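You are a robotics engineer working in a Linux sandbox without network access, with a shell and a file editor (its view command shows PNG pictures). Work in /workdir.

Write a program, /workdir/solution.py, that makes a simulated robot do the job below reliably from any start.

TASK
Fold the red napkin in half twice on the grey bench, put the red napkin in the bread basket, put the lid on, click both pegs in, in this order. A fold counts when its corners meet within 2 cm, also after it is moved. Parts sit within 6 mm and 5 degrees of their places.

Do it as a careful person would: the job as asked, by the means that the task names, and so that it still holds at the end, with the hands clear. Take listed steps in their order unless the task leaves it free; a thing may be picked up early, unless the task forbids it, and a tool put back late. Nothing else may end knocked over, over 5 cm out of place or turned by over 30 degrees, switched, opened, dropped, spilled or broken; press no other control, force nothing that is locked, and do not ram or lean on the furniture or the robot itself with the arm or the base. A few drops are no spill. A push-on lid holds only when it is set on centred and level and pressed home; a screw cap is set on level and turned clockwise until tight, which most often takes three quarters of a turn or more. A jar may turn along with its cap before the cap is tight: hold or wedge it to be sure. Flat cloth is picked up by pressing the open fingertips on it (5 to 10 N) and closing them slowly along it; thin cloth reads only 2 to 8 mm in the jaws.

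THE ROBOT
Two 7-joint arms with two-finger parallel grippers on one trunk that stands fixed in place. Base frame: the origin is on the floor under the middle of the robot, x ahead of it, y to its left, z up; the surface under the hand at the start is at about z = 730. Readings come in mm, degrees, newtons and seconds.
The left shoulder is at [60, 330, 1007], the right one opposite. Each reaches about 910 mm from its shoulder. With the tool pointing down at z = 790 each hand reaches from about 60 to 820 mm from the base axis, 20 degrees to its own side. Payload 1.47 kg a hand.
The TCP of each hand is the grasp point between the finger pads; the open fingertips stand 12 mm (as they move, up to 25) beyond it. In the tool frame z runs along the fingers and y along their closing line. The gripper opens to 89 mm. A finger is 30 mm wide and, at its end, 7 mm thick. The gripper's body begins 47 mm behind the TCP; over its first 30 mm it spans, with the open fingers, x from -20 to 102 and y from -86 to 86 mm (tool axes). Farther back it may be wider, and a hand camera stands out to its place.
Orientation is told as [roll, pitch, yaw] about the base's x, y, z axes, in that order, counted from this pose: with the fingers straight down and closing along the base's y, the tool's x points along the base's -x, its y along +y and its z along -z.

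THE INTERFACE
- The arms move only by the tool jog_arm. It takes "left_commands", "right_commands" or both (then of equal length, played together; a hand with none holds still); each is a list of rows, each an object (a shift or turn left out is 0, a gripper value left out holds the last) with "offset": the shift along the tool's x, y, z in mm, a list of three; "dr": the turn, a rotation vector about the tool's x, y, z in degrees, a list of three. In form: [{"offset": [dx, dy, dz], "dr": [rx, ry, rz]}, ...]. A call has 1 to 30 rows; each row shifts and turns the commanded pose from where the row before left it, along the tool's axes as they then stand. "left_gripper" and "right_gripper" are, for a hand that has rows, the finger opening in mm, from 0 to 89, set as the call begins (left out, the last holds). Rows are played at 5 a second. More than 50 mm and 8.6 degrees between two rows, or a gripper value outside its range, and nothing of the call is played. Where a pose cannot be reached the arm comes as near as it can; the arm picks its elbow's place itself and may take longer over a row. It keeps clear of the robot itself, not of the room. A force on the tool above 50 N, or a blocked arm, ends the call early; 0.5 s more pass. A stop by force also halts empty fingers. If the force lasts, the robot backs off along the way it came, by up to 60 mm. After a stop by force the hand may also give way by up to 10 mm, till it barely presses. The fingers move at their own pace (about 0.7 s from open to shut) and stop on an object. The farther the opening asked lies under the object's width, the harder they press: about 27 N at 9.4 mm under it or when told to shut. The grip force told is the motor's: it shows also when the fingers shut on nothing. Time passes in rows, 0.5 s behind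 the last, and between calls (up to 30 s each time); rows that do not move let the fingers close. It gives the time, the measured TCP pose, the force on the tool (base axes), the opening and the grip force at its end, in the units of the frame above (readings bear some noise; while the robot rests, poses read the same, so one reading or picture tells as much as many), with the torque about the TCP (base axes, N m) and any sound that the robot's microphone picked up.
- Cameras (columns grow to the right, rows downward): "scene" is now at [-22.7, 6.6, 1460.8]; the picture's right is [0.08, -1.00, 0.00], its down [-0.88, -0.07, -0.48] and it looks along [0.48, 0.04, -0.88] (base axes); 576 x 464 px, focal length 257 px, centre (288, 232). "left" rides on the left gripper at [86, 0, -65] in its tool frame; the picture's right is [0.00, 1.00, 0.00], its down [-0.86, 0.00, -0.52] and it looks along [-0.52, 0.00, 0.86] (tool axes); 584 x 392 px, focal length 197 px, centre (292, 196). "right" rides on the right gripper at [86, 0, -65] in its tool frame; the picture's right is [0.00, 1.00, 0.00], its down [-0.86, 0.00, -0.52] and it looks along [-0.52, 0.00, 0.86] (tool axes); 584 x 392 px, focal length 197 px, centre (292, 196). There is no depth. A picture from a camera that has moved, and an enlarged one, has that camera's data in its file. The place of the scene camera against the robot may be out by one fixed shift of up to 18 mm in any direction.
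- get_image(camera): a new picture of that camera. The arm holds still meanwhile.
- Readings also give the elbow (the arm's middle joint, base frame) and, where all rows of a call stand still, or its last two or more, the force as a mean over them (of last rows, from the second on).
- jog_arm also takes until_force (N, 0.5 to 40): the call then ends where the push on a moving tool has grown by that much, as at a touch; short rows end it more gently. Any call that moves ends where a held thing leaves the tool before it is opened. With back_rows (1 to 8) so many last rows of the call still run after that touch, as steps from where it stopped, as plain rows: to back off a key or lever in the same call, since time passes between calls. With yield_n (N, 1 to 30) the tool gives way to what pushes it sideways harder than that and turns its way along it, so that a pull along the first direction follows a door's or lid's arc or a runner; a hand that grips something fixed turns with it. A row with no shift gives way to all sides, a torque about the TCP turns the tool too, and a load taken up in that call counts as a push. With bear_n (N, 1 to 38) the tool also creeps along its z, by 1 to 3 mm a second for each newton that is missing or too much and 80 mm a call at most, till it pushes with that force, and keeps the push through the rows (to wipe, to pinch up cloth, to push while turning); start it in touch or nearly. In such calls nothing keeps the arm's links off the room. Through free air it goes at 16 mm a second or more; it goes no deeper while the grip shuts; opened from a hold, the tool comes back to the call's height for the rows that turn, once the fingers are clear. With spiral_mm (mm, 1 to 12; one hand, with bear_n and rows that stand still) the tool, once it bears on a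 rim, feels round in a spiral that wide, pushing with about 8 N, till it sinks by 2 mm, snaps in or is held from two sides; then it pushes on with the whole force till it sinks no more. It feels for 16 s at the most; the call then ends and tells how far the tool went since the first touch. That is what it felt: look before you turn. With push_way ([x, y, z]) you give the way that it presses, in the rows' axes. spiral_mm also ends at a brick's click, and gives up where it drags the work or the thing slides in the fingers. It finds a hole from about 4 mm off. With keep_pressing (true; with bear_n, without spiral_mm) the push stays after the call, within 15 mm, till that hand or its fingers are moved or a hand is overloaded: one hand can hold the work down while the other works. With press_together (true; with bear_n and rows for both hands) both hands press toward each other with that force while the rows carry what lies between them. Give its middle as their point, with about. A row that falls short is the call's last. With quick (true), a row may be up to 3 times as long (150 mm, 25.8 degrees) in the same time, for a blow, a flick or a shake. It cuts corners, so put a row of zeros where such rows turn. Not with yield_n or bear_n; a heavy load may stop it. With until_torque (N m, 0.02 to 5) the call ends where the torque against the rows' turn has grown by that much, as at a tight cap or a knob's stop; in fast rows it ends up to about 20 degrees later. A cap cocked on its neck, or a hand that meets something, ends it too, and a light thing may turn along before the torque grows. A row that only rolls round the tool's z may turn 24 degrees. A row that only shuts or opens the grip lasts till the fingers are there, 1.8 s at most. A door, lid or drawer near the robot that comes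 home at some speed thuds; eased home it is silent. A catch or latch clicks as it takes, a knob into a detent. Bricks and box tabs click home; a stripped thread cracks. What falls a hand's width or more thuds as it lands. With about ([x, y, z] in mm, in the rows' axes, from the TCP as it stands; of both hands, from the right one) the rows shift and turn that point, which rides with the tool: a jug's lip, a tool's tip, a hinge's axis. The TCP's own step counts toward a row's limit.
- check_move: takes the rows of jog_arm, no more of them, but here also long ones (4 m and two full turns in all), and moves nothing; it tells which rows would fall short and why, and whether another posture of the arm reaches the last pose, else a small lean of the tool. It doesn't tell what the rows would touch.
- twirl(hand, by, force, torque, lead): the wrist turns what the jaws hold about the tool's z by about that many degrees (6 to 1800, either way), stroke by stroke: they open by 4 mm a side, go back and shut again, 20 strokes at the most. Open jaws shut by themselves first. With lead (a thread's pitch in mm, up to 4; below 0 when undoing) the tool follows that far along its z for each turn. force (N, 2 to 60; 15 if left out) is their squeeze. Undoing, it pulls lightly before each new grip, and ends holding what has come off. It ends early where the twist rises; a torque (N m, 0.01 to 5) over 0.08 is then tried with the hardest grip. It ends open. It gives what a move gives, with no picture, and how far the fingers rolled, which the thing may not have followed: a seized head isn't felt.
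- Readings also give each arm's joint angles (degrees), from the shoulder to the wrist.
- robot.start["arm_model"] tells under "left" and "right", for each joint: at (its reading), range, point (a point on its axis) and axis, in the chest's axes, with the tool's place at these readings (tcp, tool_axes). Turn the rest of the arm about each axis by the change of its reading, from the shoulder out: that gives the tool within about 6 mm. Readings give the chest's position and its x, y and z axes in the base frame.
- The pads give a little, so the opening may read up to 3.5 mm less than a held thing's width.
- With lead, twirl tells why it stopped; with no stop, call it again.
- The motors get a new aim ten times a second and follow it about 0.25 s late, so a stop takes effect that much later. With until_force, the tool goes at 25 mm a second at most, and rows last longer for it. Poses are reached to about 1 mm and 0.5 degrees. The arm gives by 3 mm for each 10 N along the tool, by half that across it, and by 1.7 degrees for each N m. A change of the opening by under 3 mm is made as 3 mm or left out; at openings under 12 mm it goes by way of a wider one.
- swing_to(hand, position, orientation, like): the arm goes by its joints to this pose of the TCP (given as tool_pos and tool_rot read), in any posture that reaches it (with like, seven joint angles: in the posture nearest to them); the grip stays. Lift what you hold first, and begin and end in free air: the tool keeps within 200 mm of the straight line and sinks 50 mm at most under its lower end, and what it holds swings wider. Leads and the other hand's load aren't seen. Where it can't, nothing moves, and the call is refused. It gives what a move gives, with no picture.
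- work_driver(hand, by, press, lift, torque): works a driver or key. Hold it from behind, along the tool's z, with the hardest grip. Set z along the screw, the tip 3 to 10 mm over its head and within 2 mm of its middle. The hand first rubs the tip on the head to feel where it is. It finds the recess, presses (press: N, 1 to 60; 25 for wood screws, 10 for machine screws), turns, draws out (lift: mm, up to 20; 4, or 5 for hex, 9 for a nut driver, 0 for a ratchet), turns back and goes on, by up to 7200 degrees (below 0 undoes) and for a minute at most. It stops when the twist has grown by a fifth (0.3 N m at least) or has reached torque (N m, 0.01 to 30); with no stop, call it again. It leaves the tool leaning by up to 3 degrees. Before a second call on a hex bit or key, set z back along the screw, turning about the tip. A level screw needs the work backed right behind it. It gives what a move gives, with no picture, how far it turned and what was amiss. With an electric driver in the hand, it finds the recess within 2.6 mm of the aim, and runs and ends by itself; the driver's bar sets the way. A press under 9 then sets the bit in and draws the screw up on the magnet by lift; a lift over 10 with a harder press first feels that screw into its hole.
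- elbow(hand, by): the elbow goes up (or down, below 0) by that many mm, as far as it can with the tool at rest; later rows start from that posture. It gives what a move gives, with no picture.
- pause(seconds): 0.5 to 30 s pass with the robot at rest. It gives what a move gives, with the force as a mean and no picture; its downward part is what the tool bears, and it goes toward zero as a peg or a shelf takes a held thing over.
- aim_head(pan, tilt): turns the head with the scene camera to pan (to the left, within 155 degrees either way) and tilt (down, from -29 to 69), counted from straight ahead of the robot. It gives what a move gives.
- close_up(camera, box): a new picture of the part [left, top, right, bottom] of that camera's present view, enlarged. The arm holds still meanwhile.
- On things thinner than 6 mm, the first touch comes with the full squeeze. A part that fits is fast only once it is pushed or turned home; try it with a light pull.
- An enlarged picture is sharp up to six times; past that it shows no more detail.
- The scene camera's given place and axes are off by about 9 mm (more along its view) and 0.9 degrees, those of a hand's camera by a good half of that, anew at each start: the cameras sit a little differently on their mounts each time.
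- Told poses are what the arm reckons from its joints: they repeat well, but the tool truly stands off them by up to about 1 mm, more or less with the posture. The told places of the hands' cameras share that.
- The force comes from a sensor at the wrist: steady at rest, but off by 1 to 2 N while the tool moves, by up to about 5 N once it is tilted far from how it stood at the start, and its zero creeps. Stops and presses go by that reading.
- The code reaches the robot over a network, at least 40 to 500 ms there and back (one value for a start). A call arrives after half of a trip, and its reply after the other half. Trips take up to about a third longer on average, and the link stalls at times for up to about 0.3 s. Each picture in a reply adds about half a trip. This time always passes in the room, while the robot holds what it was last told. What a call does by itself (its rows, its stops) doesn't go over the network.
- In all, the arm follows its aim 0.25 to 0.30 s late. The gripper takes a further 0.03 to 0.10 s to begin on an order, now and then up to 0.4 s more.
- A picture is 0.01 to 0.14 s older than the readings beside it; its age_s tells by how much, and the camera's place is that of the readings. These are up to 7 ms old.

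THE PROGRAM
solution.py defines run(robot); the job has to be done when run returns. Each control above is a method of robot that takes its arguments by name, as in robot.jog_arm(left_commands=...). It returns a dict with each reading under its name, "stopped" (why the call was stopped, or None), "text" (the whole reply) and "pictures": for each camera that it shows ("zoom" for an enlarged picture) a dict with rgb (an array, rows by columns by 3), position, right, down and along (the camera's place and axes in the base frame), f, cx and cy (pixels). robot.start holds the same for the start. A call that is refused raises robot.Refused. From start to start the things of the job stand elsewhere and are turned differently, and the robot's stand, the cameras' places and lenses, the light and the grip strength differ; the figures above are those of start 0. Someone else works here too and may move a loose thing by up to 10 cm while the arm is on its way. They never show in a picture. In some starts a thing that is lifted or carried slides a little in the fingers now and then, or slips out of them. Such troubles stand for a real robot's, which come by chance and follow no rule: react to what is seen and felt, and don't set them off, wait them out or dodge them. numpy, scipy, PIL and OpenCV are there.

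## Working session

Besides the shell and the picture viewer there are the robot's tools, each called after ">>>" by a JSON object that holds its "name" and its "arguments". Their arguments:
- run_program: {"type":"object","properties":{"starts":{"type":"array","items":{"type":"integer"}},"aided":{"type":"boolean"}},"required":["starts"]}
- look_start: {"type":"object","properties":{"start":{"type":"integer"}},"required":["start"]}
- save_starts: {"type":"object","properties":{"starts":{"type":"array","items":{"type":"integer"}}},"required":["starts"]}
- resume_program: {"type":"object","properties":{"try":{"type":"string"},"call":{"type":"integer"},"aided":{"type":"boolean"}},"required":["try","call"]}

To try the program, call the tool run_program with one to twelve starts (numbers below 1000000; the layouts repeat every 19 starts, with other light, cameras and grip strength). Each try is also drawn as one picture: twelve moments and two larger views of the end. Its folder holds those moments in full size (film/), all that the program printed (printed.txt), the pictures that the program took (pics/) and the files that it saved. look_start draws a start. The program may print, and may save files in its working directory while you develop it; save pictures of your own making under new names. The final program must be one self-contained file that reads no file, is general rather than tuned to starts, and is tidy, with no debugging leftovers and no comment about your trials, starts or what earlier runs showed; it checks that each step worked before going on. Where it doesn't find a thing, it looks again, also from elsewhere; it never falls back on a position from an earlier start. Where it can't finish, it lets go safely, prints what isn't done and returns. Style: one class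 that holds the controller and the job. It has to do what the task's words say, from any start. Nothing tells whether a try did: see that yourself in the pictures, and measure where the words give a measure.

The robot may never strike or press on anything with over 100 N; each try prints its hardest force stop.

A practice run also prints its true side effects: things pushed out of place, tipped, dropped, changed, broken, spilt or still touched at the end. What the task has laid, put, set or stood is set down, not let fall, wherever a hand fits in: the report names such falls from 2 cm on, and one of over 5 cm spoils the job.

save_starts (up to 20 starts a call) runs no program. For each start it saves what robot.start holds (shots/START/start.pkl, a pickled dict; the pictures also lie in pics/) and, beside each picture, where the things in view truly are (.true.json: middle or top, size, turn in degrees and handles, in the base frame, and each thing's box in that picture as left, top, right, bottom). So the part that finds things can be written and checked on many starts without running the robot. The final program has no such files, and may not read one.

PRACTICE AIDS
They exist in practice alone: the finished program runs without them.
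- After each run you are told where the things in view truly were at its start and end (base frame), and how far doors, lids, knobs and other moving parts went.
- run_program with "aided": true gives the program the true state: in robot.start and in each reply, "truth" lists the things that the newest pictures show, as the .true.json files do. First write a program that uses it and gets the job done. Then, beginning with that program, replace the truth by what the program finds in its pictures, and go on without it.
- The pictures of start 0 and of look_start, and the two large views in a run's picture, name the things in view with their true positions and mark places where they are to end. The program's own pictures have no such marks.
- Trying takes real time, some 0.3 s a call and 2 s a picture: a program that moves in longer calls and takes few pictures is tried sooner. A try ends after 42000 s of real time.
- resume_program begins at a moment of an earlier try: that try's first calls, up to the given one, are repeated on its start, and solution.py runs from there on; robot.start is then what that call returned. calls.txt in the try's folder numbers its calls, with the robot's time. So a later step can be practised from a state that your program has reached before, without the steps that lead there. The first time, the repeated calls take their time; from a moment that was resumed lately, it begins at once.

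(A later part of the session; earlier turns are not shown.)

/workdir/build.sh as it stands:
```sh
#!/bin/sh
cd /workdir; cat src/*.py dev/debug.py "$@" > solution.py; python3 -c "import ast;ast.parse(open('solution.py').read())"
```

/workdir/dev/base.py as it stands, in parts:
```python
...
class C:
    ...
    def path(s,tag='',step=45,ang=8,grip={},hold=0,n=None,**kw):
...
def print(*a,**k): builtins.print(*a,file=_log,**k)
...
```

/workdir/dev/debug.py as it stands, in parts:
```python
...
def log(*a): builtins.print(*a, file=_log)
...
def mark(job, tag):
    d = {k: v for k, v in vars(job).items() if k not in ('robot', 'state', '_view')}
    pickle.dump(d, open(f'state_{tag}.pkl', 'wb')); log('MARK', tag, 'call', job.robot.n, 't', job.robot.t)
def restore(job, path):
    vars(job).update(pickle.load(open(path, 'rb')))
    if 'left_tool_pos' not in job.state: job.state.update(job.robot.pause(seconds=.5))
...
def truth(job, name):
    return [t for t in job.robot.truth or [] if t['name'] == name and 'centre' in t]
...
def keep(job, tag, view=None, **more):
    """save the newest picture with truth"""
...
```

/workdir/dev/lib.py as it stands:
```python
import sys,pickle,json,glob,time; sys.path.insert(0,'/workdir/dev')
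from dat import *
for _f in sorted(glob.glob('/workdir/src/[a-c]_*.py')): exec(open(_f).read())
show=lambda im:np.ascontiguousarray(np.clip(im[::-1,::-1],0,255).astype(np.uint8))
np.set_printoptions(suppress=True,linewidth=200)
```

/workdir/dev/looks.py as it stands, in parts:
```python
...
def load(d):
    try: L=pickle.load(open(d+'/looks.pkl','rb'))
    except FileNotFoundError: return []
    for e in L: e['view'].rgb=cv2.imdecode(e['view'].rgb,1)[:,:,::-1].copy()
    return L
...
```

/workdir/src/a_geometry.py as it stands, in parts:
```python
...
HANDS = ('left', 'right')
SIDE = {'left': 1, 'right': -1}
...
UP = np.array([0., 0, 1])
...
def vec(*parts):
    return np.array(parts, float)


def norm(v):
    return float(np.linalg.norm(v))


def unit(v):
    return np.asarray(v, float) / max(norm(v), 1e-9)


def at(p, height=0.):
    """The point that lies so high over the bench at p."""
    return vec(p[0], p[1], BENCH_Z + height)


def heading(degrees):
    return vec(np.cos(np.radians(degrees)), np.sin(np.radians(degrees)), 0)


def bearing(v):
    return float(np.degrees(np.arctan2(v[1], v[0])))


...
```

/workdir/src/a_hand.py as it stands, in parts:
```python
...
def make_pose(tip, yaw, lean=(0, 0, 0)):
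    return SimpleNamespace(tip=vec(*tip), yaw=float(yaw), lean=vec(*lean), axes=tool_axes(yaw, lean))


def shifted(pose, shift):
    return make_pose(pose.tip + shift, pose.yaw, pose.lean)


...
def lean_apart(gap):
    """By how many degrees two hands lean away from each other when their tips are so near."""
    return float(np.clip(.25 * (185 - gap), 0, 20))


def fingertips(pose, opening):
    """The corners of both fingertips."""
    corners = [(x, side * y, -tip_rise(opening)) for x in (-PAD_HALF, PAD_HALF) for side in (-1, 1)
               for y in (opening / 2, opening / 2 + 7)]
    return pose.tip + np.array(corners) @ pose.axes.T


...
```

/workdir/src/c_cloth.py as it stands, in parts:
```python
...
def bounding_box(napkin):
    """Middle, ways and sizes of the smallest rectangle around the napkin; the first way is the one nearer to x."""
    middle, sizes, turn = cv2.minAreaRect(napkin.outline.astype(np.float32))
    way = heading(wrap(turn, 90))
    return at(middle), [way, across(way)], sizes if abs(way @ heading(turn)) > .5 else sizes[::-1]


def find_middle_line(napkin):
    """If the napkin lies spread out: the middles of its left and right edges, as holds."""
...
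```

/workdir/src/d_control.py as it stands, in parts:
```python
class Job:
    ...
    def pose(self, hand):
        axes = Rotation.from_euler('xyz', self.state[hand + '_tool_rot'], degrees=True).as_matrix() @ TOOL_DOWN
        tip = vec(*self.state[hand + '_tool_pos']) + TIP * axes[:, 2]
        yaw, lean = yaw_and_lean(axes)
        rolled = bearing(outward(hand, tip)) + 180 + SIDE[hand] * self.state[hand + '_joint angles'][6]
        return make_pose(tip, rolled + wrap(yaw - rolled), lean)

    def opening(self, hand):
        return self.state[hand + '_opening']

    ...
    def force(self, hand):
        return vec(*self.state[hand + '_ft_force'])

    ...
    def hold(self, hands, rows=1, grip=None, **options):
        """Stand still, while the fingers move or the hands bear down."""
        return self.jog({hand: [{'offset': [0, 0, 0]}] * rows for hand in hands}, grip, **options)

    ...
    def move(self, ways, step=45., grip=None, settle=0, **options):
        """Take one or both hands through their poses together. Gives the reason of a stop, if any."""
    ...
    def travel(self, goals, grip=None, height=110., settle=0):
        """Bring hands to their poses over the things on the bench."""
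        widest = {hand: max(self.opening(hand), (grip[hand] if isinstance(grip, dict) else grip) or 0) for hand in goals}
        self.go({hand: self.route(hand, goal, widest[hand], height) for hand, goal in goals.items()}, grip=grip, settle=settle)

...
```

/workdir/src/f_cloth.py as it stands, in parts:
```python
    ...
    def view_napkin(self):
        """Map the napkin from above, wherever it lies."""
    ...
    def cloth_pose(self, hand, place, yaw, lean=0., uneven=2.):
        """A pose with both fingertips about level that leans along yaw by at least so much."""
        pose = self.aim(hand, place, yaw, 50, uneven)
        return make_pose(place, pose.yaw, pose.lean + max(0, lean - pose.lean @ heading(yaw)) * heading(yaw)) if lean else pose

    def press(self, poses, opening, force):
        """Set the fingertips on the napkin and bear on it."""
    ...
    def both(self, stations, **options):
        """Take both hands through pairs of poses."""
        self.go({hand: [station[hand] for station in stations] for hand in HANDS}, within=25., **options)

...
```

```bash
cd /workdir; cat src/e_rigid.py; cat dev/debug.py dev/k2.py dev/k3.py
```

```text
    # ------------------------------------------------------------ the lid

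    def set_down(self, hand, pose, early=14., late=5., force=4.):
        """Lower what a hand holds till it touches, about at pose. Gives how far over pose that was."""
        self.travel({hand: shifted(pose, UP * early)}, height=early + pose.tip[2] - BENCH_Z)
        self.move({hand: shifted(pose, -UP * late)}, step=4., until_force=force)
        return self.pose(hand).tip[2] - pose.tip[2]

    def let_go(self, hand, opening, rise=60.):
        """Open a little and rise."""
        self.hold([hand], 1, grip=opening)
        pose = self.pose(hand)
        self.go({hand: [shifted(pose, -25 * pose.axes[:, 2]), self.hover(hand, pose, rise, opening)]}, step=25.)

    def carry_lid(self, hand, centre, yaw=None, level=0.):
        """Take the lid by its knob and set it down at centre, with its holes along yaw, so high over the bench."""
        lid = self.lid
        self.locate(hand, lid)
        yaw = lid.yaw if yaw is None else yaw
        options = [(wrist_yaw(hand, lid.centre, lid.yaw + 90 + a), wrist_yaw(hand, centre, yaw + 90 + b))
                   for a in (0, 180) for b in (0, 180)]
        (pick_yaw, _), (put_yaw, _) = min(options, key=lambda o: max(o[0][1], o[1][1], 110) + .3 * abs(o[0][0] - o[1][0]))
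        pick = self.aim(hand, at(lid.centre, KNOB_GRIP), pick_yaw, 50)
        self.travel({hand: shifted(pick, UP * 75)}, grip=50, settle=1)
        pair = find_hole_pair(self.picture(hand), lid.centre, TAB_TOP, LID_HOLE)
        if not pair or norm(pair.centre - lid.centre) > 8:
            raise RuntimeError('the lid is no longer where it was')
        pick = shifted(pick, pair.centre - lid.centre)
        self.go({hand: shifted(pick, UP * 22)})
        if self.move({hand: pick}, step=6., until_force=8):
            raise RuntimeError('the fingers landed on the knob')
        self.hold([hand], 1, grip=0)
        if not 12 < self.opening(hand) < 36:
            raise RuntimeError('the knob was missed')
        held = self.pose(hand)
        put = make_pose(at(centre, held.tip[2] - BENCH_Z + level), put_yaw, spin(UP * (put_yaw - pick_yaw)) @ held.lean)
        self.make_room(hand, centre)
        high = KNOB_GRIP + 75
        self.go({hand: shifted(held, UP * 75)}, step=20.)
        self.go({hand: make_pose(at(centre, high), put.yaw, put.lean)}, step=30.)
        if self.opening(hand) < 12:
            raise RuntimeError('the lid slipped out')
        lid.centre, lid.yaw = at(centre), yaw
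        early = self.set_down(hand, put, early=26.)
        self.let_go(hand, 50)
        return early

    # ------------------------------------------------------------ the pegs

    def examine(self, hand, peg):
        """Look at a peg from close above. Gives the peg as it lies now."""
        centre = peg.centre
        for _ in range(3):
            found = self.note_pegs(self.look(hand, centre, 60, 200, pitch=0., grip=40), make_grid(centre, 60, .5))
            if found and min(norm(peg.centre - centre) for peg in found) < 30:
                return min(found, key=lambda peg: norm(peg.centre - centre))
            found = found or self.note_pegs(self.look(hand, centre, 190, 380), make_grid(centre, 190, 1.2))
            if not found:
                break
            centre = min((peg.centre for peg in found), key=lambda place: norm(place - centre))
        raise RuntimeError('a peg is no longer where it was')

    def peg_grips(self, hand, peg, by_pin=False):
        """Ways to take a lying peg as (cost, pose, opening), best first: across its head, or else by its ends."""
        kinds = [(offset, askew, 38 + abs(askew) / 4, abs(offset + 11) + abs(askew) / 2)
                 for offset in (-19, -11, -3, 3) for askew in (0, -12, 12)]
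        kinds += [(0, 90 + askew, 58, 25 + abs(askew)) for askew in (0, -6, 6)]
        kinds = [(offset, turn + flip, opening, cost) for offset, turn, opening, cost in kinds for flip in (0, 180)]
        grips = []
        for offset, turn, opening, cost in [(PIN_GRIP, 180, 26, 0)] if by_pin else kinds:
            yaw = bearing(peg.way) + turn
            tip = at(peg.centre + offset * peg.way, 5)
            pitch = self.aim(hand, tip, yaw, opening, uneven=7.).lean @ heading(yaw)
            pose = self.aim(hand, tip + .18 * pitch * heading(yaw), yaw, opening, uneven=7.)
            sink = min(fingertips(pose, width)[:, 2].min() for width in (opening, opening - 14)) - BENCH_Z - 1.5
            pose = shifted(pose, -UP * sink)
            cost += self.strain(hand, pose, opening, [peg]) + .03 * wrist_yaw(hand, pose.tip, yaw)[1]
            grips.append((cost + by_pin * 2 * norm(pose.lean), pose, opening))
        return sorted(grips, key=lambda grip: grip[0])

    def take_peg(self, hand, peg, pose, opening):
        """Close a hand on a lying peg. Gives the pose at which it was taken."""
        self.make_room(hand, pose.tip)
        self.travel({hand: shifted(pose, -pose.axes[:, 2] * 28)}, grip=opening, height=80.)
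        if self.move({hand: pose}, step=6., until_force=8) and self.pose(hand).tip[2] > pose.tip[2] + 4:
            raise RuntimeError('the fingers landed on something beside the peg')
        self.hold([hand], 1, grip=40 if opening > 50 else 0)
        if not self.holding(hand):
            raise RuntimeError('the peg was missed')
        self.pegs = [other for other in self.pegs if other is not peg]
        return self.pose(hand)

    def move_peg(self, hand, peg, spot):
        """Bring a peg to spot, its pin away from the robot; one that lies by the wall is only drawn off it."""
        _, pose, opening = self.peg_grips(hand, peg)[0]
        held = self.take_peg(hand, peg, pose, opening)
        if opening > 50:
            spot, rotation = peg.centre - vec(85, 0, 0), np.eye(3)
            self.go({hand: shifted(held, vec(-85, 0, 1.5))}, step=12.)
        else:
            middle = bearing(outward(hand, spot)) + 180
            turns = [wrap(way - bearing(peg.way)) + lap for way in (0, 45, -45, 90) for lap in (-360, 0, 360)]
            turn = next((turn for turn in turns if abs(held.yaw + turn - middle) < 140), middle - held.yaw)
            rotation = spin(UP * turn)
            put = make_pose(at(spot, PEG_RADIUS) + rotation @ (held.tip - peg.centre), held.yaw + turn, rotation @ held.lean)
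            self.make_room(hand, spot)
            self.travel({hand: shifted(put, UP * 10)}, height=self.headroom(held.tip, spot))
            if not self.holding(hand):
                raise RuntimeError('the peg slipped out')
            self.move({hand: shifted(put, -UP * 1.5)}, step=4., until_force=3)
        self.let_go(hand, opening)
        self.pegs.append(SimpleNamespace(centre=at(spot, PEG_RADIUS), way=rotation @ peg.way, whole=True))
        return self.pegs[-1]

    def lay_peg(self, hand, peg):
        """Lay down a peg that stands on its head."""
        way = unit(at((self.wall - BENCH_DEPTH / 2, 0)) - at(peg.centre))
        pose = self.aim(hand, at(peg.centre, 8), bearing(way), 44)
        held = self.take_peg(hand, peg, pose, 44)
        tilted = make_pose(at(peg.centre + 40 * way, 22), held.yaw, -way * 45)
        self.go({hand: [shifted(held, UP * 25), shifted(tilted, UP * 12)]}, step=20.)
        self.move({hand: shifted(tilted, -UP * 12)}, step=4., until_force=3)
        self.let_go(hand, 44)

    def headroom(self, start, end):
        """How high fingertips have to pass between two places."""
        points = np.linspace(start, end, 30)
        return 105. if min(weave_distance(points, thing).min() for thing in (self.lid, self.basket)) < 70 else 38.

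    def fetch_peg(self):
        """Take a loose peg by its pin with the left hand."""
        if not self.pegs:
            raise RuntimeError('no loose peg is seen')
        peg = min(self.pegs, key=lambda peg: self.peg_grips('left', peg, by_pin=True)[0][0])
        for _ in range(5):
            hand = 'left' if peg.centre[1] > -100 else 'right'
            peg = self.examine(hand, peg)
            if not peg.whole:
                self.lay_peg(hand, peg)
                continue
            cost, pose, opening = self.peg_grips('left', peg, by_pin=True)[0]
            if hand == 'left' and cost < 12:
                return self.take_peg(hand, peg, pose, opening)
            near = (peg.centre[:2] + 2 * vec(self.wall - 320, 130)) / 3
            spot = self.free_spot({hand, 'left'}, 70, lambda xy: np.linalg.norm(xy - near, axis=1), [peg], edge=130, back=200)
            peg = self.move_peg(hand, peg, spot)
        raise RuntimeError('the peg does not lie so that its pin can be taken')

    def hand_over(self, insert, seat):
        """Pass the peg, held by its pin, to the right hand, so that it hangs upright at the pose insert."""
        head_way = unit((0, -1, 1))
        place = vec(min(self.wall - 300, 540), max(self.basket.centre[1] + 380, 40), BENCH_Z + 75)
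        give = make_pose(place, 270, (0, -45, 0))
        top = place - give.axes[:, 2] * (PEG_RADIUS - 1.5) + head_way * (PIN_GRIP + PEG_LENGTH / 2)
        frame = tool_axes(180, (0, 45, 0)) @ tool_axes(insert.yaw).T
        take = make_pose(top + frame @ (insert.tip - seat), *yaw_and_lean(frame @ insert.axes))
        take.yaw = wrist_yaw('right', take.tip, take.yaw)[0]
        self.travel({'left': give, 'right': shifted(take, head_way * 60)}, grip={'left': 0, 'right': 40}, height=75.)
        if not self.holding('left'):
            raise RuntimeError('the peg slipped out')
        self.go({'left': give, 'right': shifted(take, head_way * 22)}, settle=1)
        if self.move({'right': take}, step=6., until_force=6):
            raise RuntimeError('the right hand met the peg end on')
        self.hold(['right'], 1, grip=0)
        if not 14 < self.opening('right') < 25:
            raise RuntimeError('the right hand missed the peg')
        self.hold(['left'], 1, grip=40)
        self.go({'left': shifted(give, -give.axes[:, 2] * 60)}, step=20., settle=1)

    def hole_pose(self, hole, outside, height, opening):
        """The right hand's pose so far outside and over the top of a seated peg, closing along the lid's rim."""
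        out = unit(at(hole) - self.basket.centre)
        poses = [self.aim('right', at(hole, PEG_TOP + height) + outside * out, bearing(way), opening) for way in (out, -out)]
        return min(poses, key=lambda pose: self.strain('right', pose, opening, [self.basket, self.lid]))

    def stand_peg(self, index):
        """Stand a peg in one of the holes, through the lid's tab."""
        if not self.holding('right'):
            self.fetch_peg()
            hole = self.basket.holes[index]
            self.hand_over(self.hole_pose(hole, 3, -HEAD_GRIP, 40), at(hole, PEG_TOP))
        hole, sightings = self.basket.holes[index], []
        middle = bearing(outward('right', hole)) + 180
        for yaw in sorted((middle - 90, middle + 90), key=lambda yaw: abs(yaw - self.pose('right').yaw)):
            sightings += find_holes(self.look('right', hole, 35, 200, yaw, 0.), hole, BLOCK_TOP, BASKET_HOLE, 25)[:1]
        if len(sightings) < 2 or norm(sightings[0][1] - sightings[1][1]) > 8:
            raise RuntimeError('the hole for the peg is not seen')
        self.basket.holes[index] = (sightings[0][1] + sightings[1][1]) / 2
        insert = self.hole_pose(self.basket.holes[index], 3, -HEAD_GRIP, 40)
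        self.travel({'right': shifted(insert, UP * 30)}, height=110., settle=1)
        if not self.holding('right'):
            raise RuntimeError('the peg slipped out')
        self.move({'right': shifted(insert, UP * 2)}, step=4., until_force=10)
        if self.pose('right').tip[2] - insert.tip[2] > 11:
            self.hold(['right'], 3, bear_n=10, spiral_mm=4)
        pose = self.pose('right')
        if pose.tip[2] - insert.tip[2] > 11:
            self.go({'right': shifted(pose, UP * 30)}, step=15.)
            raise RuntimeError('the peg does not enter its hole')
        self.basket.holes[index] += (pose.tip - insert.tip) * vec(1, 1, 0)
        self.let_go('right', 40, 38.)

    def press_peg(self, index):
        """Click a standing peg home with closed fingers.

        A slow push would tip the basket, so the pushes are short, each a little deeper than the last.
        """
        pose = self.hole_pose(self.basket.holes[index], 0, 0, 0)
        inward = -outward('right', pose.tip)
        self.hold(['right'], 1, grip=0)
        self.travel({'right': shifted(pose, UP * 18)}, height=PEG_TOP + 24, settle=1)
        for depth in (14, 21, 25, 29, 33, 37, 37, 0):
            if not self.move({'right': shifted(pose, -UP * 4)}, step=3., until_force=2):
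                break
            top = self.pose('right')
            if top.tip[2] - pose.tip[2] < (4 if self.snaps > index else 1.5):
                self.go({'right': self.hover('right', pose, 50, 0)})
                return
            if depth:
                self.move({'right': shifted(top, 2 * inward - 2.5 * UP)}, settle=1)
                top = self.pose('right')
                self.move({'right': [shifted(top, depth * (BEND * inward - UP)), shifted(top, 2.5 * UP - 2 * inward),
                                     shifted(top, 12 * UP - 2 * inward)]}, limit=True)
        raise RuntimeError('the peg does not click in')

    def peg_stands(self, index):
        """Whether a peg's head shows over one of the holes."""
        top = at(self.basket.holes[index], PEG_TOP + 4)
        grid = make_grid(top, 40, .7)
        head = colours(*top_view(self.look('right', top, 50, 200, pitch=0.), grid, PEG_TOP + 4)).peg
        return head[np.linalg.norm(grid.xy - top[:2], axis=-1) < 12].mean() > .35

    def click_peg(self, index, again):
        if not (again and not self.holding('right') and self.peg_stands(index)):
            self.stand_peg(index)
        self.press_peg(index)


import os, builtins, time, pickle, traceback, glob
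_log = open('log.txt', 'a', buffering=1)
np.set_printoptions(suppress=True, linewidth=200, precision=1)
def log(*a): builtins.print(*a, file=_log)
class Proxy:
    def __init__(s, robot): s.r = robot; s.start = robot.start; s.Refused = robot.Refused; s.n = 0; s.t = 0; s.truth = robot.start.get('truth'); s.job = None
    def __getattr__(s, name):
        f = getattr(s.r, name)
        def call(**kw):
            import sys
            fr = sys._getframe(1); names = []
            while fr and len(names) < 7:
                if fr.f_code.co_name not in ('jog', 'move', 'go', 'run', 'attempt', '_pic', '_ch', 'both', 'main', '<module>', '<dictcomp>', '<listcomp>', '<lambda>') and fr.f_code.co_filename.endswith('solution.py'): names.append(fr.f_code.co_name)
                fr = fr.f_back
            t = time.time(); o = f(**kw); s.n += 1; s.t = o.get('time_s', s.t)
            if o.get('truth'): s.truth = o['truth']
            txt = f"#{s.n} {s.t:.1f} r{time.time()-t:.1f} {'/'.join(names[::-1][-4:])} {name[:4]} " + ' '.join(f'{k}={v if not isinstance(v, list) or "commands" not in k else len(v)}'.replace('_commands', '').replace('_gripper', 'G') for k, v in kw.items())
            for h in HANDS:
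                if h + '_commands' in kw or kw.get('hand') == h:
                    R = Rotation.from_euler('xyz', o[h + '_tool_rot'], degrees=True).as_matrix() @ TOOL_DOWN; y, l = yaw_and_lean(R)
                    txt += f"\n      {h[0]} {np.array(o[h+'_tool_pos'])+TIP*R[:,2]} y{y:.0f} l{l[:2].round()} F{o[h+'_ft_force']} o{o[h+'_opening']}/{o[h+'_finger_force']:.0f} J{np.round(o[h+'_joint angles']).astype(int).tolist()}"
            if name not in ('close_up', 'get_image'):
                for l in o['text'].split('\n'):
                    if l and not l.startswith(('time_s', 'left_', 'right_', 'chest', 'head', 'left joints allow', 'right joints allow')): txt += '\n      > ' + l[:260]
            else:
                s.last = o
            log(txt)
            return o
        return call
def mark(job, tag):
    d = {k: v for k, v in vars(job).items() if k not in ('robot', 'state', '_view')}
    pickle.dump(d, open(f'state_{tag}.pkl', 'wb')); log('MARK', tag, 'call', job.robot.n, 't', job.robot.t)
def restore(job, path):
    vars(job).update(pickle.load(open(path, 'rb')))
    if 'left_tool_pos' not in job.state: job.state.update(job.robot.pause(seconds=.5))
def start_no(): return int(os.getcwd().split('start')[-1].split('_')[0])
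def truth(job, name):
    return [t for t in job.robot.truth or [] if t['name'] == name and 'centre' in t]
def run(robot):
    job = Job(Proxy(robot))
    try: main(job)
    except Exception as e:
        log(traceback.format_exc()); builtins.print('ERR', str(e)[:80])

_looks = []
def keep(job, tag, view=None, **more):
    """save the newest picture with truth"""
    view = view or job._view; t = [t for t in job.robot.truth or [] if t['name'] == 'red napkin']; t = t[0] if t else None
    v = SimpleNamespace(**vars(view)); v.rgb = cv2.imencode('.png', view.rgb[:, :, ::-1])[1]
    _looks.append(dict(tag=tag, view=v, truth=t, call=job.robot.n, t=job.robot.t, zone=job.zone, **more)); pickle.dump(_looks, open('looks.pkl', 'wb'))
    if t:
        Q = np.array(t['own_corners']); d = lambda a, b: int(norm(Q[a] - Q[b]))
        log('RES', tag, 'call', job.robot.n, 't', round(job.robot.t), 'sides', d(0, 1), d(1, 2), d(2, 3), d(3, 0), 'diag', d(0, 2), d(1, 3), 'open', t['lies_open'], 'top', t['top_z'] - 730)
    else: log('RES', tag, 'call', job.robot.n, 't', round(job.robot.t))
_picture = Job.picture
def _pic(job, *a, **k):
    job._view = _picture(job, *a, **k); return job._view
Job.picture = _pic
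_choose = Job.choose_holds
def _ch(job, *a):
    poses, fl, way = _choose(job, *a); log('RES holds', fl, way, [(p.tip[:2].round(), round(p.yaw), p.lean[:2].round()) for p in poses.values()])
    if _looks: _looks[-1]['spots'] = list(poses.values()); pickle.dump(_looks, open('looks.pkl', 'wb'))
    return poses, fl, way
Job.choose_holds = _ch
def recover(job):
    for h in HANDS:
        if job.opening(h) < 30:
            job.hold([h], 1, grip=60)
    job.rest(*HANDS)
def upkeep(job):
    for h in HANDS:
        J = job.state[h + '_joint angles']
        if max(abs(J[0]), abs(J[2])) > 70: job.straighten(h)
def main(job):
    job.calibrate()
    for h in HANDS: job.straighten(h)
    job.survey(); mid = None; job.plan_zone(); log('RES zone', job.zone, job.wall, len(job.pegs), job.rack)
    passes = 0; tag = 'p0'; laid = False
    for n in range(26):
        try:
            upkeep(job)
            nap = job.view_napkin(); keep(job, tag); mark(job, 'n%d' % n)
            if job.clear_zone(nap): log('RES cleared'); continue
            mid = find_middle_line(nap)
            if mid: break
            if laid and nap.area > .6 * NAPKIN ** 2: laid = False; job.smooth(nap, -job.way); tag = 'p%ds' % passes; continue
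            if passes >= 7: break
            passes += 1; tag = 'p%d' % passes; job.spread(nap, 0 if passes < 5 else 20); laid = True
        except RuntimeError as e:
            log('RES RETRY', e); recover(job)
    if not mid: return
    mark(job, 'flat')
    job.fold_once(mid); nap = job.view_napkin(); keep(job, 'half'); mark(job, 'half')
def where(job, tag):
    job.robot.get_image(camera='scene'); t = truth(job, 'red napkin')
    if t: log('RES', tag, (np.array(t[0]['own_corners']) - [0, 0, 730]).astype(int).tolist())
def shake(job, way, n):
    rows = {}
    for h in HANDS:
        d = job.pose(h).axes.T @ way
        rows[h] = [{'offset': (s * d).tolist()} for s in [1, -1] * n] + [{'offset': [0, 0, 0]}] * 4
    job.jog(rows, quick=True)
def grab(job, nap, end_sign, inset, depth, turn, op):
    centre, (ahead, left), sizes = bounding_box(nap)
    poses = {h: job.cloth_pose(h, centre + end_sign * (sizes[0] / 2 - depth) * ahead + SIDE[h] * (sizes[1] / 2 - inset) * left, bearing(ahead) + 180 + SIDE[h] * (90 - turn)) for h in HANDS}
    gap = norm(poses['left'].tip - poses['right'].tip)
    job.pinch(poses, op, 8); log('RES open', job.opening('left'), job.opening('right'))
    return lambda x, z, more=0: {h: job.cloth_pose(h, at((x, job.zone[1] + SIDE[h] * (gap + more) / 2), z), 180 + SIDE[h] * (90 - turn), 0, 40.) for h in HANDS}
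def main(job):
    restore(job, '../049_start34/state_n10.pkl')
    nap = job.view_napkin(); keep(job, 'p0')
    pp = grab(job, nap, 1, 36, 14, 90, 50)
    start, top, end = 420, 370, job.zone[0] + 190
    job.both([{h: shifted(job.pose(h), UP * 50) for h in HANDS}, pp(start, top)], step=35.); where(job, 'up')
    job.hold(HANDS, 10); where(job, 'wait')
    shake(job, vec(0, 0, 60), 3); where(job, 'vertical')
    shake(job, vec(60, 0, 0), 3); where(job, 'across'); job.hold(HANDS, 10); where(job, 'wait')
    shake(job, vec(110, 0, 0), 3); where(job, 'across'); job.hold(HANDS, 10); where(job, 'wait')
    job.both([pp(320, 340), pp(600, 45), pp(end, 14)], step=35.); job.hold(HANDS, 1, grip=60); job.both([pp(end + 15, 70)])
    nap = job.view_napkin(); keep(job, 'p1')
```

```bash
cd /workdir; cat lg.sh res.sh; cat dev/looks.py dev/sheet.py; ls runs | tail -30; ls dev
```

```text
#!/bin/bash
# compact log: lg.sh DIR [from-pattern]
grep -v "^#[0-9]* [0-9.]* r[0-9.]* [a-z_/]* \(clos\|get_\)" $1/log.txt | sed 's/ J\[.*//; s/; the commanded pose.*//; s/stopped in row/row/; s/the force on the tool changed by as much as was asked/touch/; s/ r[0-9]*\.[0-9] / /; s/main\///; s/jog_ //; s/l\[ *-\?0\. *-\?0\.\] //' | tr -s ' ' | awk '/^ /{printf "%s", $0; next}{printf "\n%s", $0}' | cut -c1-${2:-230}
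#!/bin/bash
# res.sh RUN : one line a start
for d in runs/$1*; do echo -n "${d##*start}: "; grep "RES\|Error" $d/log.txt | grep -v "holds\|p0 \|cleared\|zone\|log(" | sed 's/RES //; s/call [0-9]* t [0-9]* sides//; s/diag.*open//; s/ top \([0-9]*\).0/ z\1/; s/stopped in //' | cut -c1-70 | tr -s ' ' | tr '\n' '|'; echo; done
import sys; sys.path.insert(0,'/workdir/dev')
from cv import *
def load(d):
    try: L=pickle.load(open(d+'/looks.pkl','rb'))
    except FileNotFoundError: return []
    for e in L: e['view'].rgb=cv2.imdecode(e['view'].rgb,1)[:,:,::-1].copy()
    return L
def pic(e,tag,half=235,s=.55):
    c=e['truth']['centre'] if e['truth'] else e['zone']; g=make_grid(c,half,1.2); nap=map_napkin(e['view'],g)
    return draw(e['view'],g,nap,e['truth'],tag+' '+e['tag'],e.get('spots'),s)
if __name__=='__main__':
    run=sys.argv[1]; ims=[]; cols=int(sys.argv[2]); s=float(sys.argv[3])
    for st in sys.argv[4:]:
        L=load(f'runs/{run}_start{st}'); L=[e for k,e in enumerate(L) if e['tag'][0]=='p' and (k+1==len(L) or L[k+1]['tag']!=e['tag'])]
        row=[pic(e,st,s=s) for e in L][:cols]; ims+=row+[np.zeros((4,4,3),np.uint8)]*(cols-len(row))
    sheet(ims,cols)
import sys; sys.path.insert(0,'/workdir/dev')
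from looks import *
cols=int(sys.argv[1]); s=float(sys.argv[2]); half=float(sys.argv[3]); skip=int(sys.argv[4]); ims=[]
for d in sys.argv[5:]:
    for g in sorted(glob.glob('runs/'+d+'*')):
        row=[pic(e,g[5:].replace('_start','/'),half,s) for e in load(g)[skip:]]
        ims+=row+[np.zeros((4,4,3),np.uint8)]*(-len(row)%cols)
sheet(ims,cols)
041_start28
041_start29
041_start30
041_start31
042_start30
043_start22
043_start30
043_start32
043_start33
043_start34
043_start35
043_start36
043_start37
044_start30
045_start30
046_start33
047_start33
048_start33
048_start34
048_start46
048_start53
049_start22
049_start30
049_start32
049_start33
049_start34
049_start35
049_start36
049_start37
050_start34
base.py
cal.py
cal2.py
cv.py
dat.py
debug.py
e1.py
e10.py
e11.py
e12.py
e13.py
e14.py
e15.py
e16.py
e17.py
e18.py
e19.py
e2.py
e20.py
e3.py
e4.py
e5.py
e6.py
e7.py
e8.py
e9.py
joints.py
k1.py
k2.py
k3.py
lib.py
looks.py
mounts.pkl
off.py
r1.py
r2.py
r3.py
r4.py
r5.py
rect.py
s1.py
sheet.py
sill.py
t1.py
t10.py
t11.py
t12.py
t2.py
t3.py
t4.py
t5.py
t6.py
t7.py
t8.py
t9.py
variant
```

```bash
cd /workdir; ./res.sh 049; python3 dev/looks.py 049 9 0.42 22 30 33 34 36; cat dev/cv.py
```

```text
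22: p1 266 117 255 318 0.46 z39|p2 240 323 307 319 0.73 z36|p2s 303 324 342 321 0.89 z20|p3 293 323 288 333 0.9 z17|p3s 321 325 310 334 0.93 z13|p4 266 327 289 333 0.85 z27|p4s 323 323 310 340 0.93 z14|p5 264 328 263 343 0.85 z33|p5s 321 325 312 342 0.93 z13|p6 267 327 264 342 0.84 z33|p6s 322 327 311 338 0.92 z13|p7 268 328 275 338 0.86 z35|p7s 320 327 310 338 0.93 z13|
30: p1 245 157 255 283 0.38 z43|p2 323 119 317 334 0.69 z32|p2s 323 119 317 334 0.69 z32|p3 310 316 337 288 0.89 z29|p3s 316 325 339 335 0.99 z23|p4 322 278 342 281 0.9 z23|p4s 322 282 342 309 0.93 z23|p5 316 272 343 261 0.85 z23|p5s 313 282 342 277 0.92 z21|p6 298 288 296 293 0.82 z34|p6s 317 290 346 298 0.93 z23|p7 324 291 344 258 0.84 z32|p7s 317 293 345 260 0.9 z24|
32: p1 282 157 325 211 0.56 z37|p2 226 316 280 250 0.71 z36|p2s 220 340 298 306 0.81 z30|p3 302 331 337 342 0.95 z32|p3s 341 338 345 342 0.98 z11|half 6 343 11 347 0.49 z20|
33: p1 337 242 292 296 0.73 z34|p1s 338 272 310 335 0.86 z24|p2 336 286 342 300 0.89 z33|p2s 341 317 340 345 0.98 z17|p3 344 292 344 286 0.91 z17|p3s 343 313 343 313 0.93 z9|p4 345 290 343 287 0.9 z33|p4s 343 344 342 312 0.98 z18|p5 344 312 340 286 0.91 z18|p5s 342 315 341 312 0.94 z8|p6 347 291 343 284 0.91 z18|p6s 345 308 342 313 0.95 z9|p7 347 263 343 254 0.85 z18|p7s 347 276 340 277 0.9 z9|
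34: RETRY the peg was missed|p1 339 155 329 317 0.67 z43|p1s 339 155 329 317 0.67 z43|p2 329 275 343 316 0.87 z25|p2s 343 312 343 347 0.96 z18|p3 346 278 342 281 0.87 z19|p3s 347 311 341 311 0.94 z10|p4 348 254 343 249 0.84 z17|p4s 345 274 342 275 0.9 z10|p5 348 252 326 253 0.84 z19|p5s 346 275 329 276 0.89 z9|p6 331 309 295 270 0.83 z33|p6s 345 308 341 310 0.95 z10|p7 345 277 342 299 0.9 z18|p7s 343 304 342 313 0.95 z9|
35: RETRY the peg was missed|p1 256 294 272 208 0.68 z32|p1s 290 332 323 224 0.8 z29|p2 277 338 298 343 0.9 z35|p2s 280 330 343 343 0.95 z26|p3 332 339 323 335 0.92 z18|p3s 345 339 340 341 0.98 z14|half 12 343 7 345 0.49 z24|
36: RETRY the peg slipped out|RETRY the peg was missed|p1 339 281 340 237 0.82 z21|p1 339 281 340 237 0.82 z21|p1s 338 309 341 302 0.93 z10|p2 340 246 347 249 0.83 z16|p2s 339 241 347 280 0.86 z17|p3 264 263 280 319 0.85 z26|p3s 321 270 323 320 0.96 z19|p4 335 227 342 293 0.86 z22|p4s 337 302 341 312 0.95 z11|p5 330 273 344 286 0.92 z18|p5s 330 295 341 308 0.95 z10|p6 333 253 342 251 0.87 z25|p6s 338 312 341 278 0.92 z17|p7 279 335 302 344 0.89 z27|p7s 323 318 334 343 1.0 z11|
37: p1 150 271 315 326 0.61 z39|p1s 149 320 333 345 0.76 z30|p2 290 338 292 346 0.9 z18|p2s 340 337 342 344 1.0 z7|half 22 342 9 346 0.5 z20|
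from lib import *
def draw(view,grid,nap,truth=None,tag='',spots=None,s=1):
    im=np.clip(top_view(view,grid,2)[0],0,255).astype(np.uint8); im=cv2.resize(show(im),None,fx=s*grid.step,fy=s*grid.step,interpolation=cv2.INTER_AREA)
    def P(p):
        q=(vec(*grid.shape)-1-cells(grid,p))*s*grid.step; return int(q[1]),int(q[0])
    T=lambda t,p,c:cv2.putText(im,t,p,0,.38,c,1,cv2.LINE_AA)
    if nap is not None:
        for c in find_corners(nap):
            if c.fit<.5: continue
            T(f'{c.fit*100:.0f}',P(c.tip+vec(6,-6,0)),(255,255,0) if c.fit>.72 else (0,0,0))
            if c.fit<.65: continue
            for j in (0,1):
                cv2.line(im,P(c.tip),P(c.tip+25*c.ways[j]),(255,255,255) if c.cream[j] else (0,0,255),1,cv2.LINE_AA)
                for k in follow_edge(nap,c,j): cv2.circle(im,P(k.point),2,(0,255,0) if k.flat>.65 else (255,255,0) if k.flat>.45 else (0,0,0),-1)
    if truth:
        for k,p in enumerate(truth['own_corners']): q=lift_to(view,p,2); cv2.circle(im,P(q),4,(0,255,255),1); T(str(k),P(q+vec(-14,-4,0)),(0,255,255))
    for p in spots or []: cv2.line(im,P(p.tip+25*heading(p.yaw+90)),P(p.tip-25*heading(p.yaw+90)),(255,0,255),2)
    T(tag+(f" a{nap.area/340**2:.2f}" if nap is not None else ''),(2,11),(255,255,255))
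    return im
```

View /workdir/view/m.png

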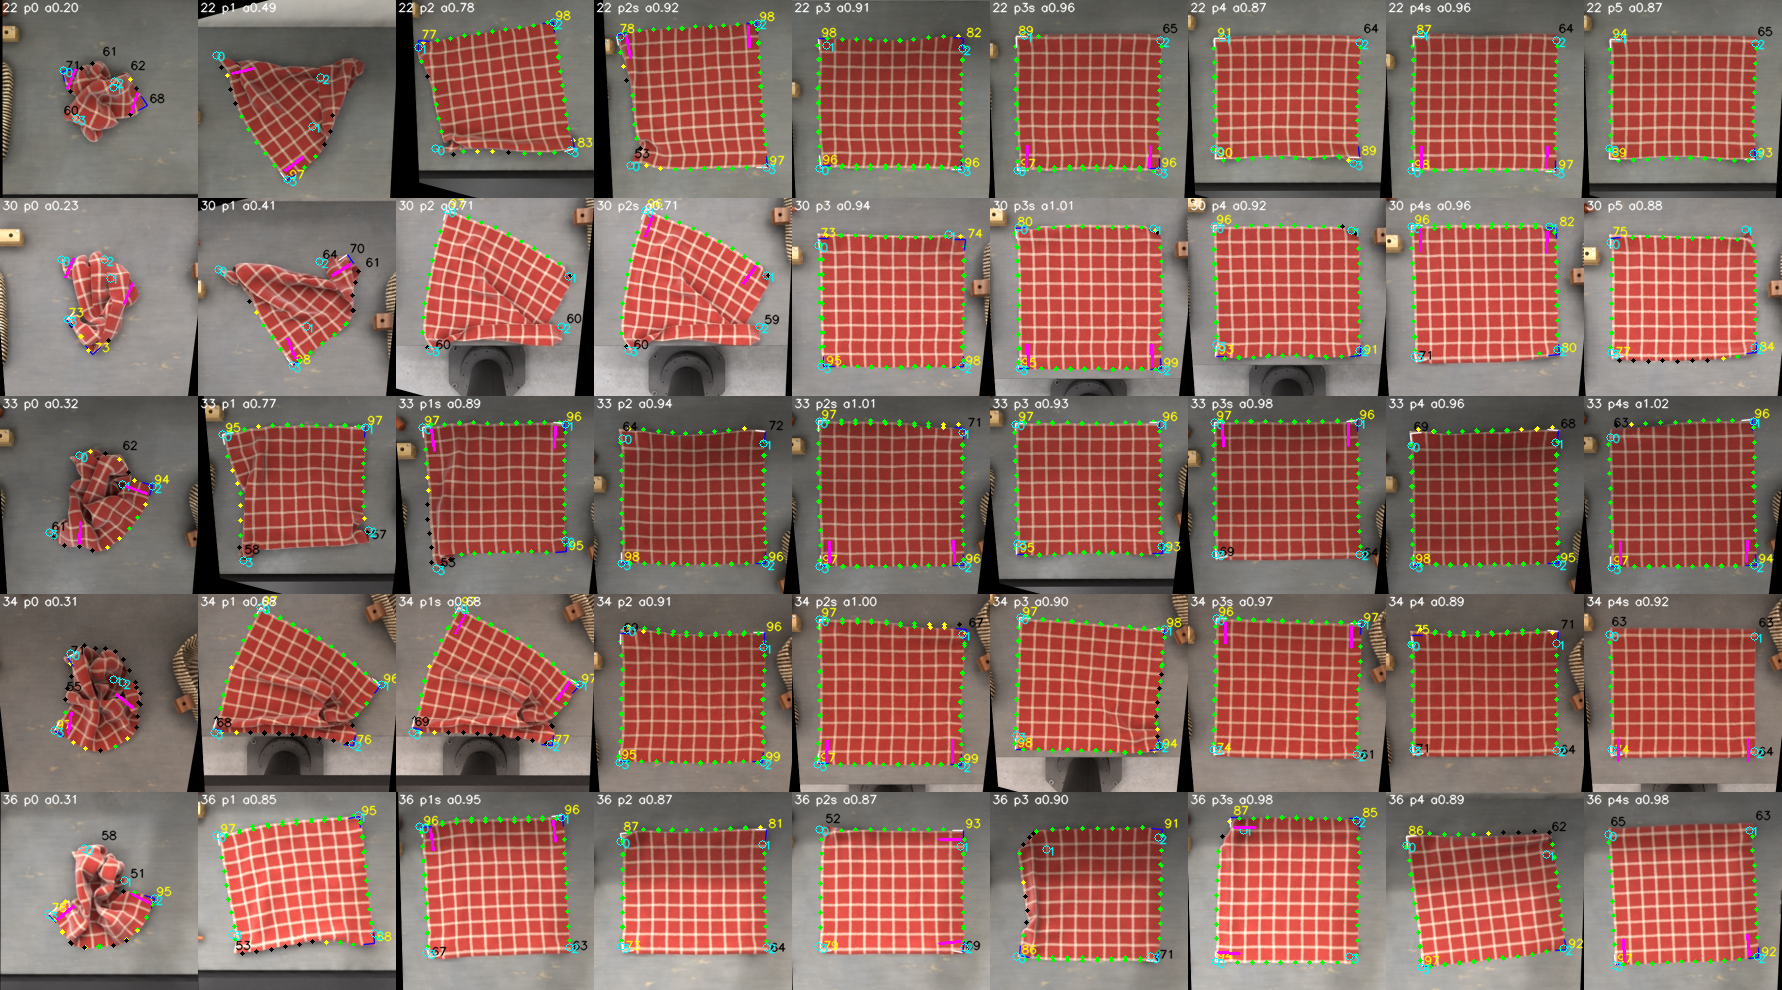

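```bash
cd /workdir; for s in 32 35 37; do grep "MARK flat\|MARK half\|RES zone" runs/049_start$s/log.txt; done; ls -la runs/049_start37 | head -30; python3 - <<'E'
import pickle,sys
sys.path.insert(0,'/workdir/dev')
from looks import *
for s in (32,35,37):
    L=load(f'runs/049_start{s}')
    for e in L[-2:]: print(s,e['tag'],e['truth'])
E
```

```text
RES zone [456.5  52.  730. ] 773.0 2 namespace(centre=array([553., 286., 730.]), yaw=90.0)
MARK flat call 96 t 248.3
MARK half call 107 t 279.6
RES zone [506.5   1.5 730. ] 873.0 2 namespace(centre=array([651., 233., 730.]), yaw=90.0)
MARK flat call 101 t 250.9
MARK half call 112 t 281.5
RES zone [505.5 -14.  730. ] 871.0 2 namespace(centre=array([651., 236., 730.]), yaw=90.0)
MARK flat call 92 t 192.5
MARK half call 103 t 219.0
total 18568
drwxr-xr-x   4 agent agent    4096 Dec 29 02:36 .
drwxr-xr-x 129 agent agent    4096 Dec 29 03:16 ..
-rw-r--r--   1 agent agent    1922 Jan  1  1970 calls.txt
drwxr-xr-x   2 agent agent    4096 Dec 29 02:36 film
-rw-r--r--   1 agent agent 1458231 Jan  1  1970 film.png
-rw-r--r--   1 agent agent   21980 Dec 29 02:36 log.txt
-rw-r--r--   1 agent agent 3142360 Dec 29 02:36 looks.pkl
drwxr-xr-x   2 agent agent    4096 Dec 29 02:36 pics
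-rw-r--r--   1 agent agent       0 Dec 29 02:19 printed.txt
-rw-r--r--   1 agent agent   79900 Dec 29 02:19 solution.py
-rw-r--r--   1 agent agent 1438027 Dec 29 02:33 state_flat.pkl
-rw-r--r--   1 agent agent 1421947 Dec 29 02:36 state_half.pkl
-rw-r--r--   1 agent agent 1414627 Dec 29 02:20 state_n0.pkl
-rw-r--r--   1 agent agent 1414595 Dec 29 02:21 state_n1.pkl
-rw-r--r--   1 agent agent 1414594 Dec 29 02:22 state_n2.pkl
-rw-r--r--   1 agent agent 1414570 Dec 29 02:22 state_n3.pkl
-rw-r--r--   1 agent agent 1425407 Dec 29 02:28 state_n4.pkl
-rw-r--r--   1 agent agent 1430383 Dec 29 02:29 state_n5.pkl
-rw-r--r--   1 agent agent 1435563 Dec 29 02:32 state_n6.pkl
-rw-r--r--   1 agent agent 1438027 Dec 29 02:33 state_n7.pkl
32 p3s {'name': 'red napkin', 'centre': [470.0, 48.0, 731.0], 'corners': [[297.0, 220.0, 731.0], [298.0, -118.0, 731.0], [639.0, -123.0, 731.0], [642.0, 219.0, 736.0]], 'top_z': 741.0, 'own_corners': [[639.0, -123.0, 731.0], [298.0, -118.0, 731.0], [297.0, 220.0, 731.0], [642.0, 219.0, 736.0]], 'lies_open': 0.98}
32 half {'name': 'red napkin', 'centre': [473.0, 54.0, 732.0], 'corners': [[389.0, 227.0, 731.0], [392.0, -116.0, 731.0], [558.0, -118.0, 746.0], [552.0, 217.0, 732.0]], 'top_z': 750.0, 'own_corners': [[398.0, -118.0, 731.0], [392.0, -116.0, 731.0], [389.0, 227.0, 731.0], [400.0, 229.0, 731.0]], 'lies_open': 0.49}
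35 p3s {'name': 'red napkin', 'centre': [495.0, 5.0, 731.0], 'corners': [[323.0, 173.0, 731.0], [323.0, -166.0, 731.0], [668.0, -168.0, 731.0], [663.0, 173.0, 732.0]], 'top_z': 744.0, 'own_corners': [[668.0, -168.0, 731.0], [323.0, -166.0, 731.0], [323.0, 173.0, 731.0], [663.0, 173.0, 732.0]], 'lies_open': 0.98}
35 half {'name': 'red napkin', 'centre': [524.0, 2.0, 732.0], 'corners': [[441.0, 174.0, 732.0], [443.0, -169.0, 731.0], [610.0, -167.0, 731.0], [601.0, 175.0, 731.0]], 'top_z': 754.0, 'own_corners': [[454.0, -175.0, 731.0], [443.0, -169.0, 731.0], [441.0, 174.0, 732.0], [447.0, 170.0, 731.0]], 'lies_open': 0.49}
37 p2s {'name': 'red napkin', 'centre': [493.0, -15.0, 731.0], 'corners': [[324.0, 158.0, 731.0], [324.0, -179.0, 737.0], [664.0, -187.0, 731.0], [666.0, 157.0, 731.0]], 'top_z': 737.0, 'own_corners': [[664.0, -187.0, 731.0], [324.0, -179.0, 737.0], [324.0, 158.0, 731.0], [666.0, 157.0, 731.0]], 'lies_open': 1.0}
37 half {'name': 'red napkin', 'centre': [521.0, -9.0, 732.0], 'corners': [[432.0, -171.0, 738.0], [601.0, -182.0, 736.0], [606.0, 151.0, 731.0], [448.0, 171.0, 731.0]], 'top_z': 750.0, 'own_corners': [[449.0, -184.0, 731.0], [432.0, -171.0, 738.0], [448.0, 171.0, 731.0], [452.0, 162.0, 731.0]], 'lies_open': 0.5}
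```

```bash
cd /workdir; python3 - <<'E'
s=open('dev/debug.py').read()
s=s.replace("""F{o[h+'_ft_force']} o{""","""F{o[h+'_ft_force']}{o[h+'_torque'] if 'bear_n' in kw else ''} o{""")
s+='''
def own(job):
    job.robot.get_image(camera='scene'); t = truth(job, 'red napkin')
    return np.array(t[0]['own_corners']) if t else None
def where(job, tag):
    Q = own(job)
    if Q is not None:
        t = truth(job, 'red napkin')[0]
        log('RES', tag, (Q - [0, 0, 730]).astype(int).tolist(), 'max', int(spatial.distance.pdist(Q).max()), 'open', t['lies_open'], 'top', t['top_z'] - 730, 'op', job.opening('left'), job.opening('right'))
    return Q
'''
open('dev/debug.py','w').write(s)
E
cat > dev/k3.py <<'E'
def torques(job, tag, T0):
    log('RES', tag, [(np.round(job.force(h), 1).tolist(), np.round(vec(*job.state[h + '_torque']) - T0[h], 3).tolist()) for h in HANDS])
def pair(job, centre, turn, height, gap, pitch=0.):
    """hands side by side about centre; left at turn+90; pitch: fingers point along heading(turn)"""
    out = {}
    for h in HANDS:
        way = -SIDE[h] * heading(turn + 90)
        tip = at(centre - way * gap / 2, height)
        p = job.cloth_pose(h, tip, bearing(way), lean_apart(gap), 40.)
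        out[h] = make_pose(tip, p.yaw, p.lean + max(0, pitch - p.lean @ heading(turn)) * heading(turn)) if pitch else p
    return out
def double(job, a, b, opening, force, pitch, y):
    """a: left place, b: right place"""
    gap, centre, turn = norm(a - b), (a + b) / 2, bearing(a - b) - 90
    poses = {h: job.cloth_pose(h, p, bearing(q - p), lean_apart(gap)) for h, p, q in (('left', a, b), ('right', b, a))}
    low = {hand: shifted(pose, UP * (2 + pose.tip[2] - fingertips(pose, opening)[:, 2].min())) for hand, pose in poses.items()}
    job.travel({hand: shifted(pose, UP * 22) for hand, pose in low.items()}, grip=opening, height=95., settle=3)
    T0 = {h: vec(*job.state[h + '_torque']) for h in HANDS}; torques(job, 'free', T0)
    job.press(poses, opening, force); torques(job, 'pressed', T0); job.hold(HANDS, 3, bear_n=force); torques(job, 'pressed', T0); where(job, 'pressed')
    job.hold(HANDS, 1, grip=0, bear_n=force, limit=True); torques(job, 'closed', T0); where(job, 'closed')
    job.move({hand: shifted(job.pose(hand), UP * 12) for hand in poses})
    x = job.zone[0]; c = lambda dx: vec(x + dx, y, 0)
    st = [{h: shifted(poses[h], UP * 110) for h in HANDS}, pair(job, centre, turn, 185, gap)]
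    st += [pair(job, centre + s * (c(160) - centre), turn * (1 - s), 185, gap) for s in (.33, .67, 1)]
    job.both(st, step=25., settle=4); where(job, 'hang')
    job.both([pair(job, c(dx), 0, z, gap, p * pitch) for dx, z, p in ((155, 160, 0), (95, 125, .3), (5, 45, .8), (-35, 35, 1), (-60, 14 + pitch / 8, 1))], step=25.); where(job, 'laid')
    job.hold(HANDS, 1, grip=44 - pitch / 3); where(job, 'opened')
    job.both([pair(job, c(-85), 0, 27, gap, pitch), pair(job, c(-95), 0, 80, gap, pitch), pair(job, c(-60), 0, 120, gap)])
    job.heap = job.zone[None, :2]
    return where(job, 'left')
def main(job):
    restore(job, '../049_start35/state_flat.pkl')
    nap = job.view_napkin(); keep(job, 'flat'); mid = find_middle_line(nap); Q = where(job, 'flat')
    L, R = (Q[2] + Q[3]) / 2, (Q[0] + Q[1]) / 2; log('RES mid err', mid['left'].place - L, mid['right'].place - R)
    L, R = at(L), at(R); w = unit(R - L)
    Q = double(job, L + 20 * w, R - 20 * w, 70, 8, 0, job.zone[1])
    nap = job.view_napkin(); keep(job, 'half'); mark(job, 'half')
    centre, (ahead, left), sizes = bounding_box(nap); far = at(Q.mean(0)); log('RES box', centre, sizes, far)
    Q = double(job, far - 22 * ahead, far - (sizes[0] - 22) * ahead, 80, 10, 0, job.zone[1])
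    nap = job.view_napkin(); keep(job, 'quarter'); mark(job, 'quarter')
E
./build.sh dev/k3.py
```

```text
(no output)
```

>>> {"name": "resume_program", "arguments": {"try": "049_start35", "call": 101, "aided": true}}

```text
start 35: the program ran to its end; ended at 347 s after 46 calls; force stops 0; side effects: none; picture: runs/051_start35/film.png
truly, at the start (base frame, mm): red napkin middle [526.0, -12.0, 750.0], its own corners [[620.0, 35.0, 731.0], [551.0, -68.0, 731.0], [546.0, -139.0, 735.0], [436.0, 107.0, 731.0]], 30% lying open; grey bench top [575.0, -10.0, 730.0], turned -90.0 degrees; bread basket top [500.0, -342.0, 734.0], turned 170.0 degrees; bread basket middle [500.0, -342.0, 757.0], turned 170.0 degrees; woven basket lid middle [471.0, 366.0, 757.0], turned -93.0 degrees; red lid peg middle [775.0, 201.0, 740.0], turned -22.0 degrees; red lid peg middle [703.0, -76.0, 740.0], turned -146.0 degrees
truly, at the end (base frame, mm): red napkin middle [519.0, -24.0, 742.0], its own corners [[610.0, 24.0, 731.0], [637.0, -1.0, 731.0], [620.0, -46.0, 731.0], [575.0, 6.0, 731.0]], 21% lying open; grey bench top [575.0, -10.0, 730.0], turned -90.0 degrees; bread basket top [500.0, -342.0, 734.0], turned 170.0 degrees; bread basket middle [500.0, -342.0, 757.0], turned 170.0 degrees; woven basket lid middle [471.0, 366.0, 757.0], turned -93.0 degrees; red lid peg middle [706.0, 269.0, 741.0], turned 56.0 degrees; red lid peg middle [701.0, -250.0, 741.0], turned 92.0 degrees
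truly, parts that move: second left window handle turns from 0 (shut) to 90 (open) degrees: 0 at the start, 0 to 0 on the way, 0 at the end; second right window handle turns from 0 (shut) to 90 (open) degrees: 0 at the start, 0 to 0 on the way, 0 at the end
```

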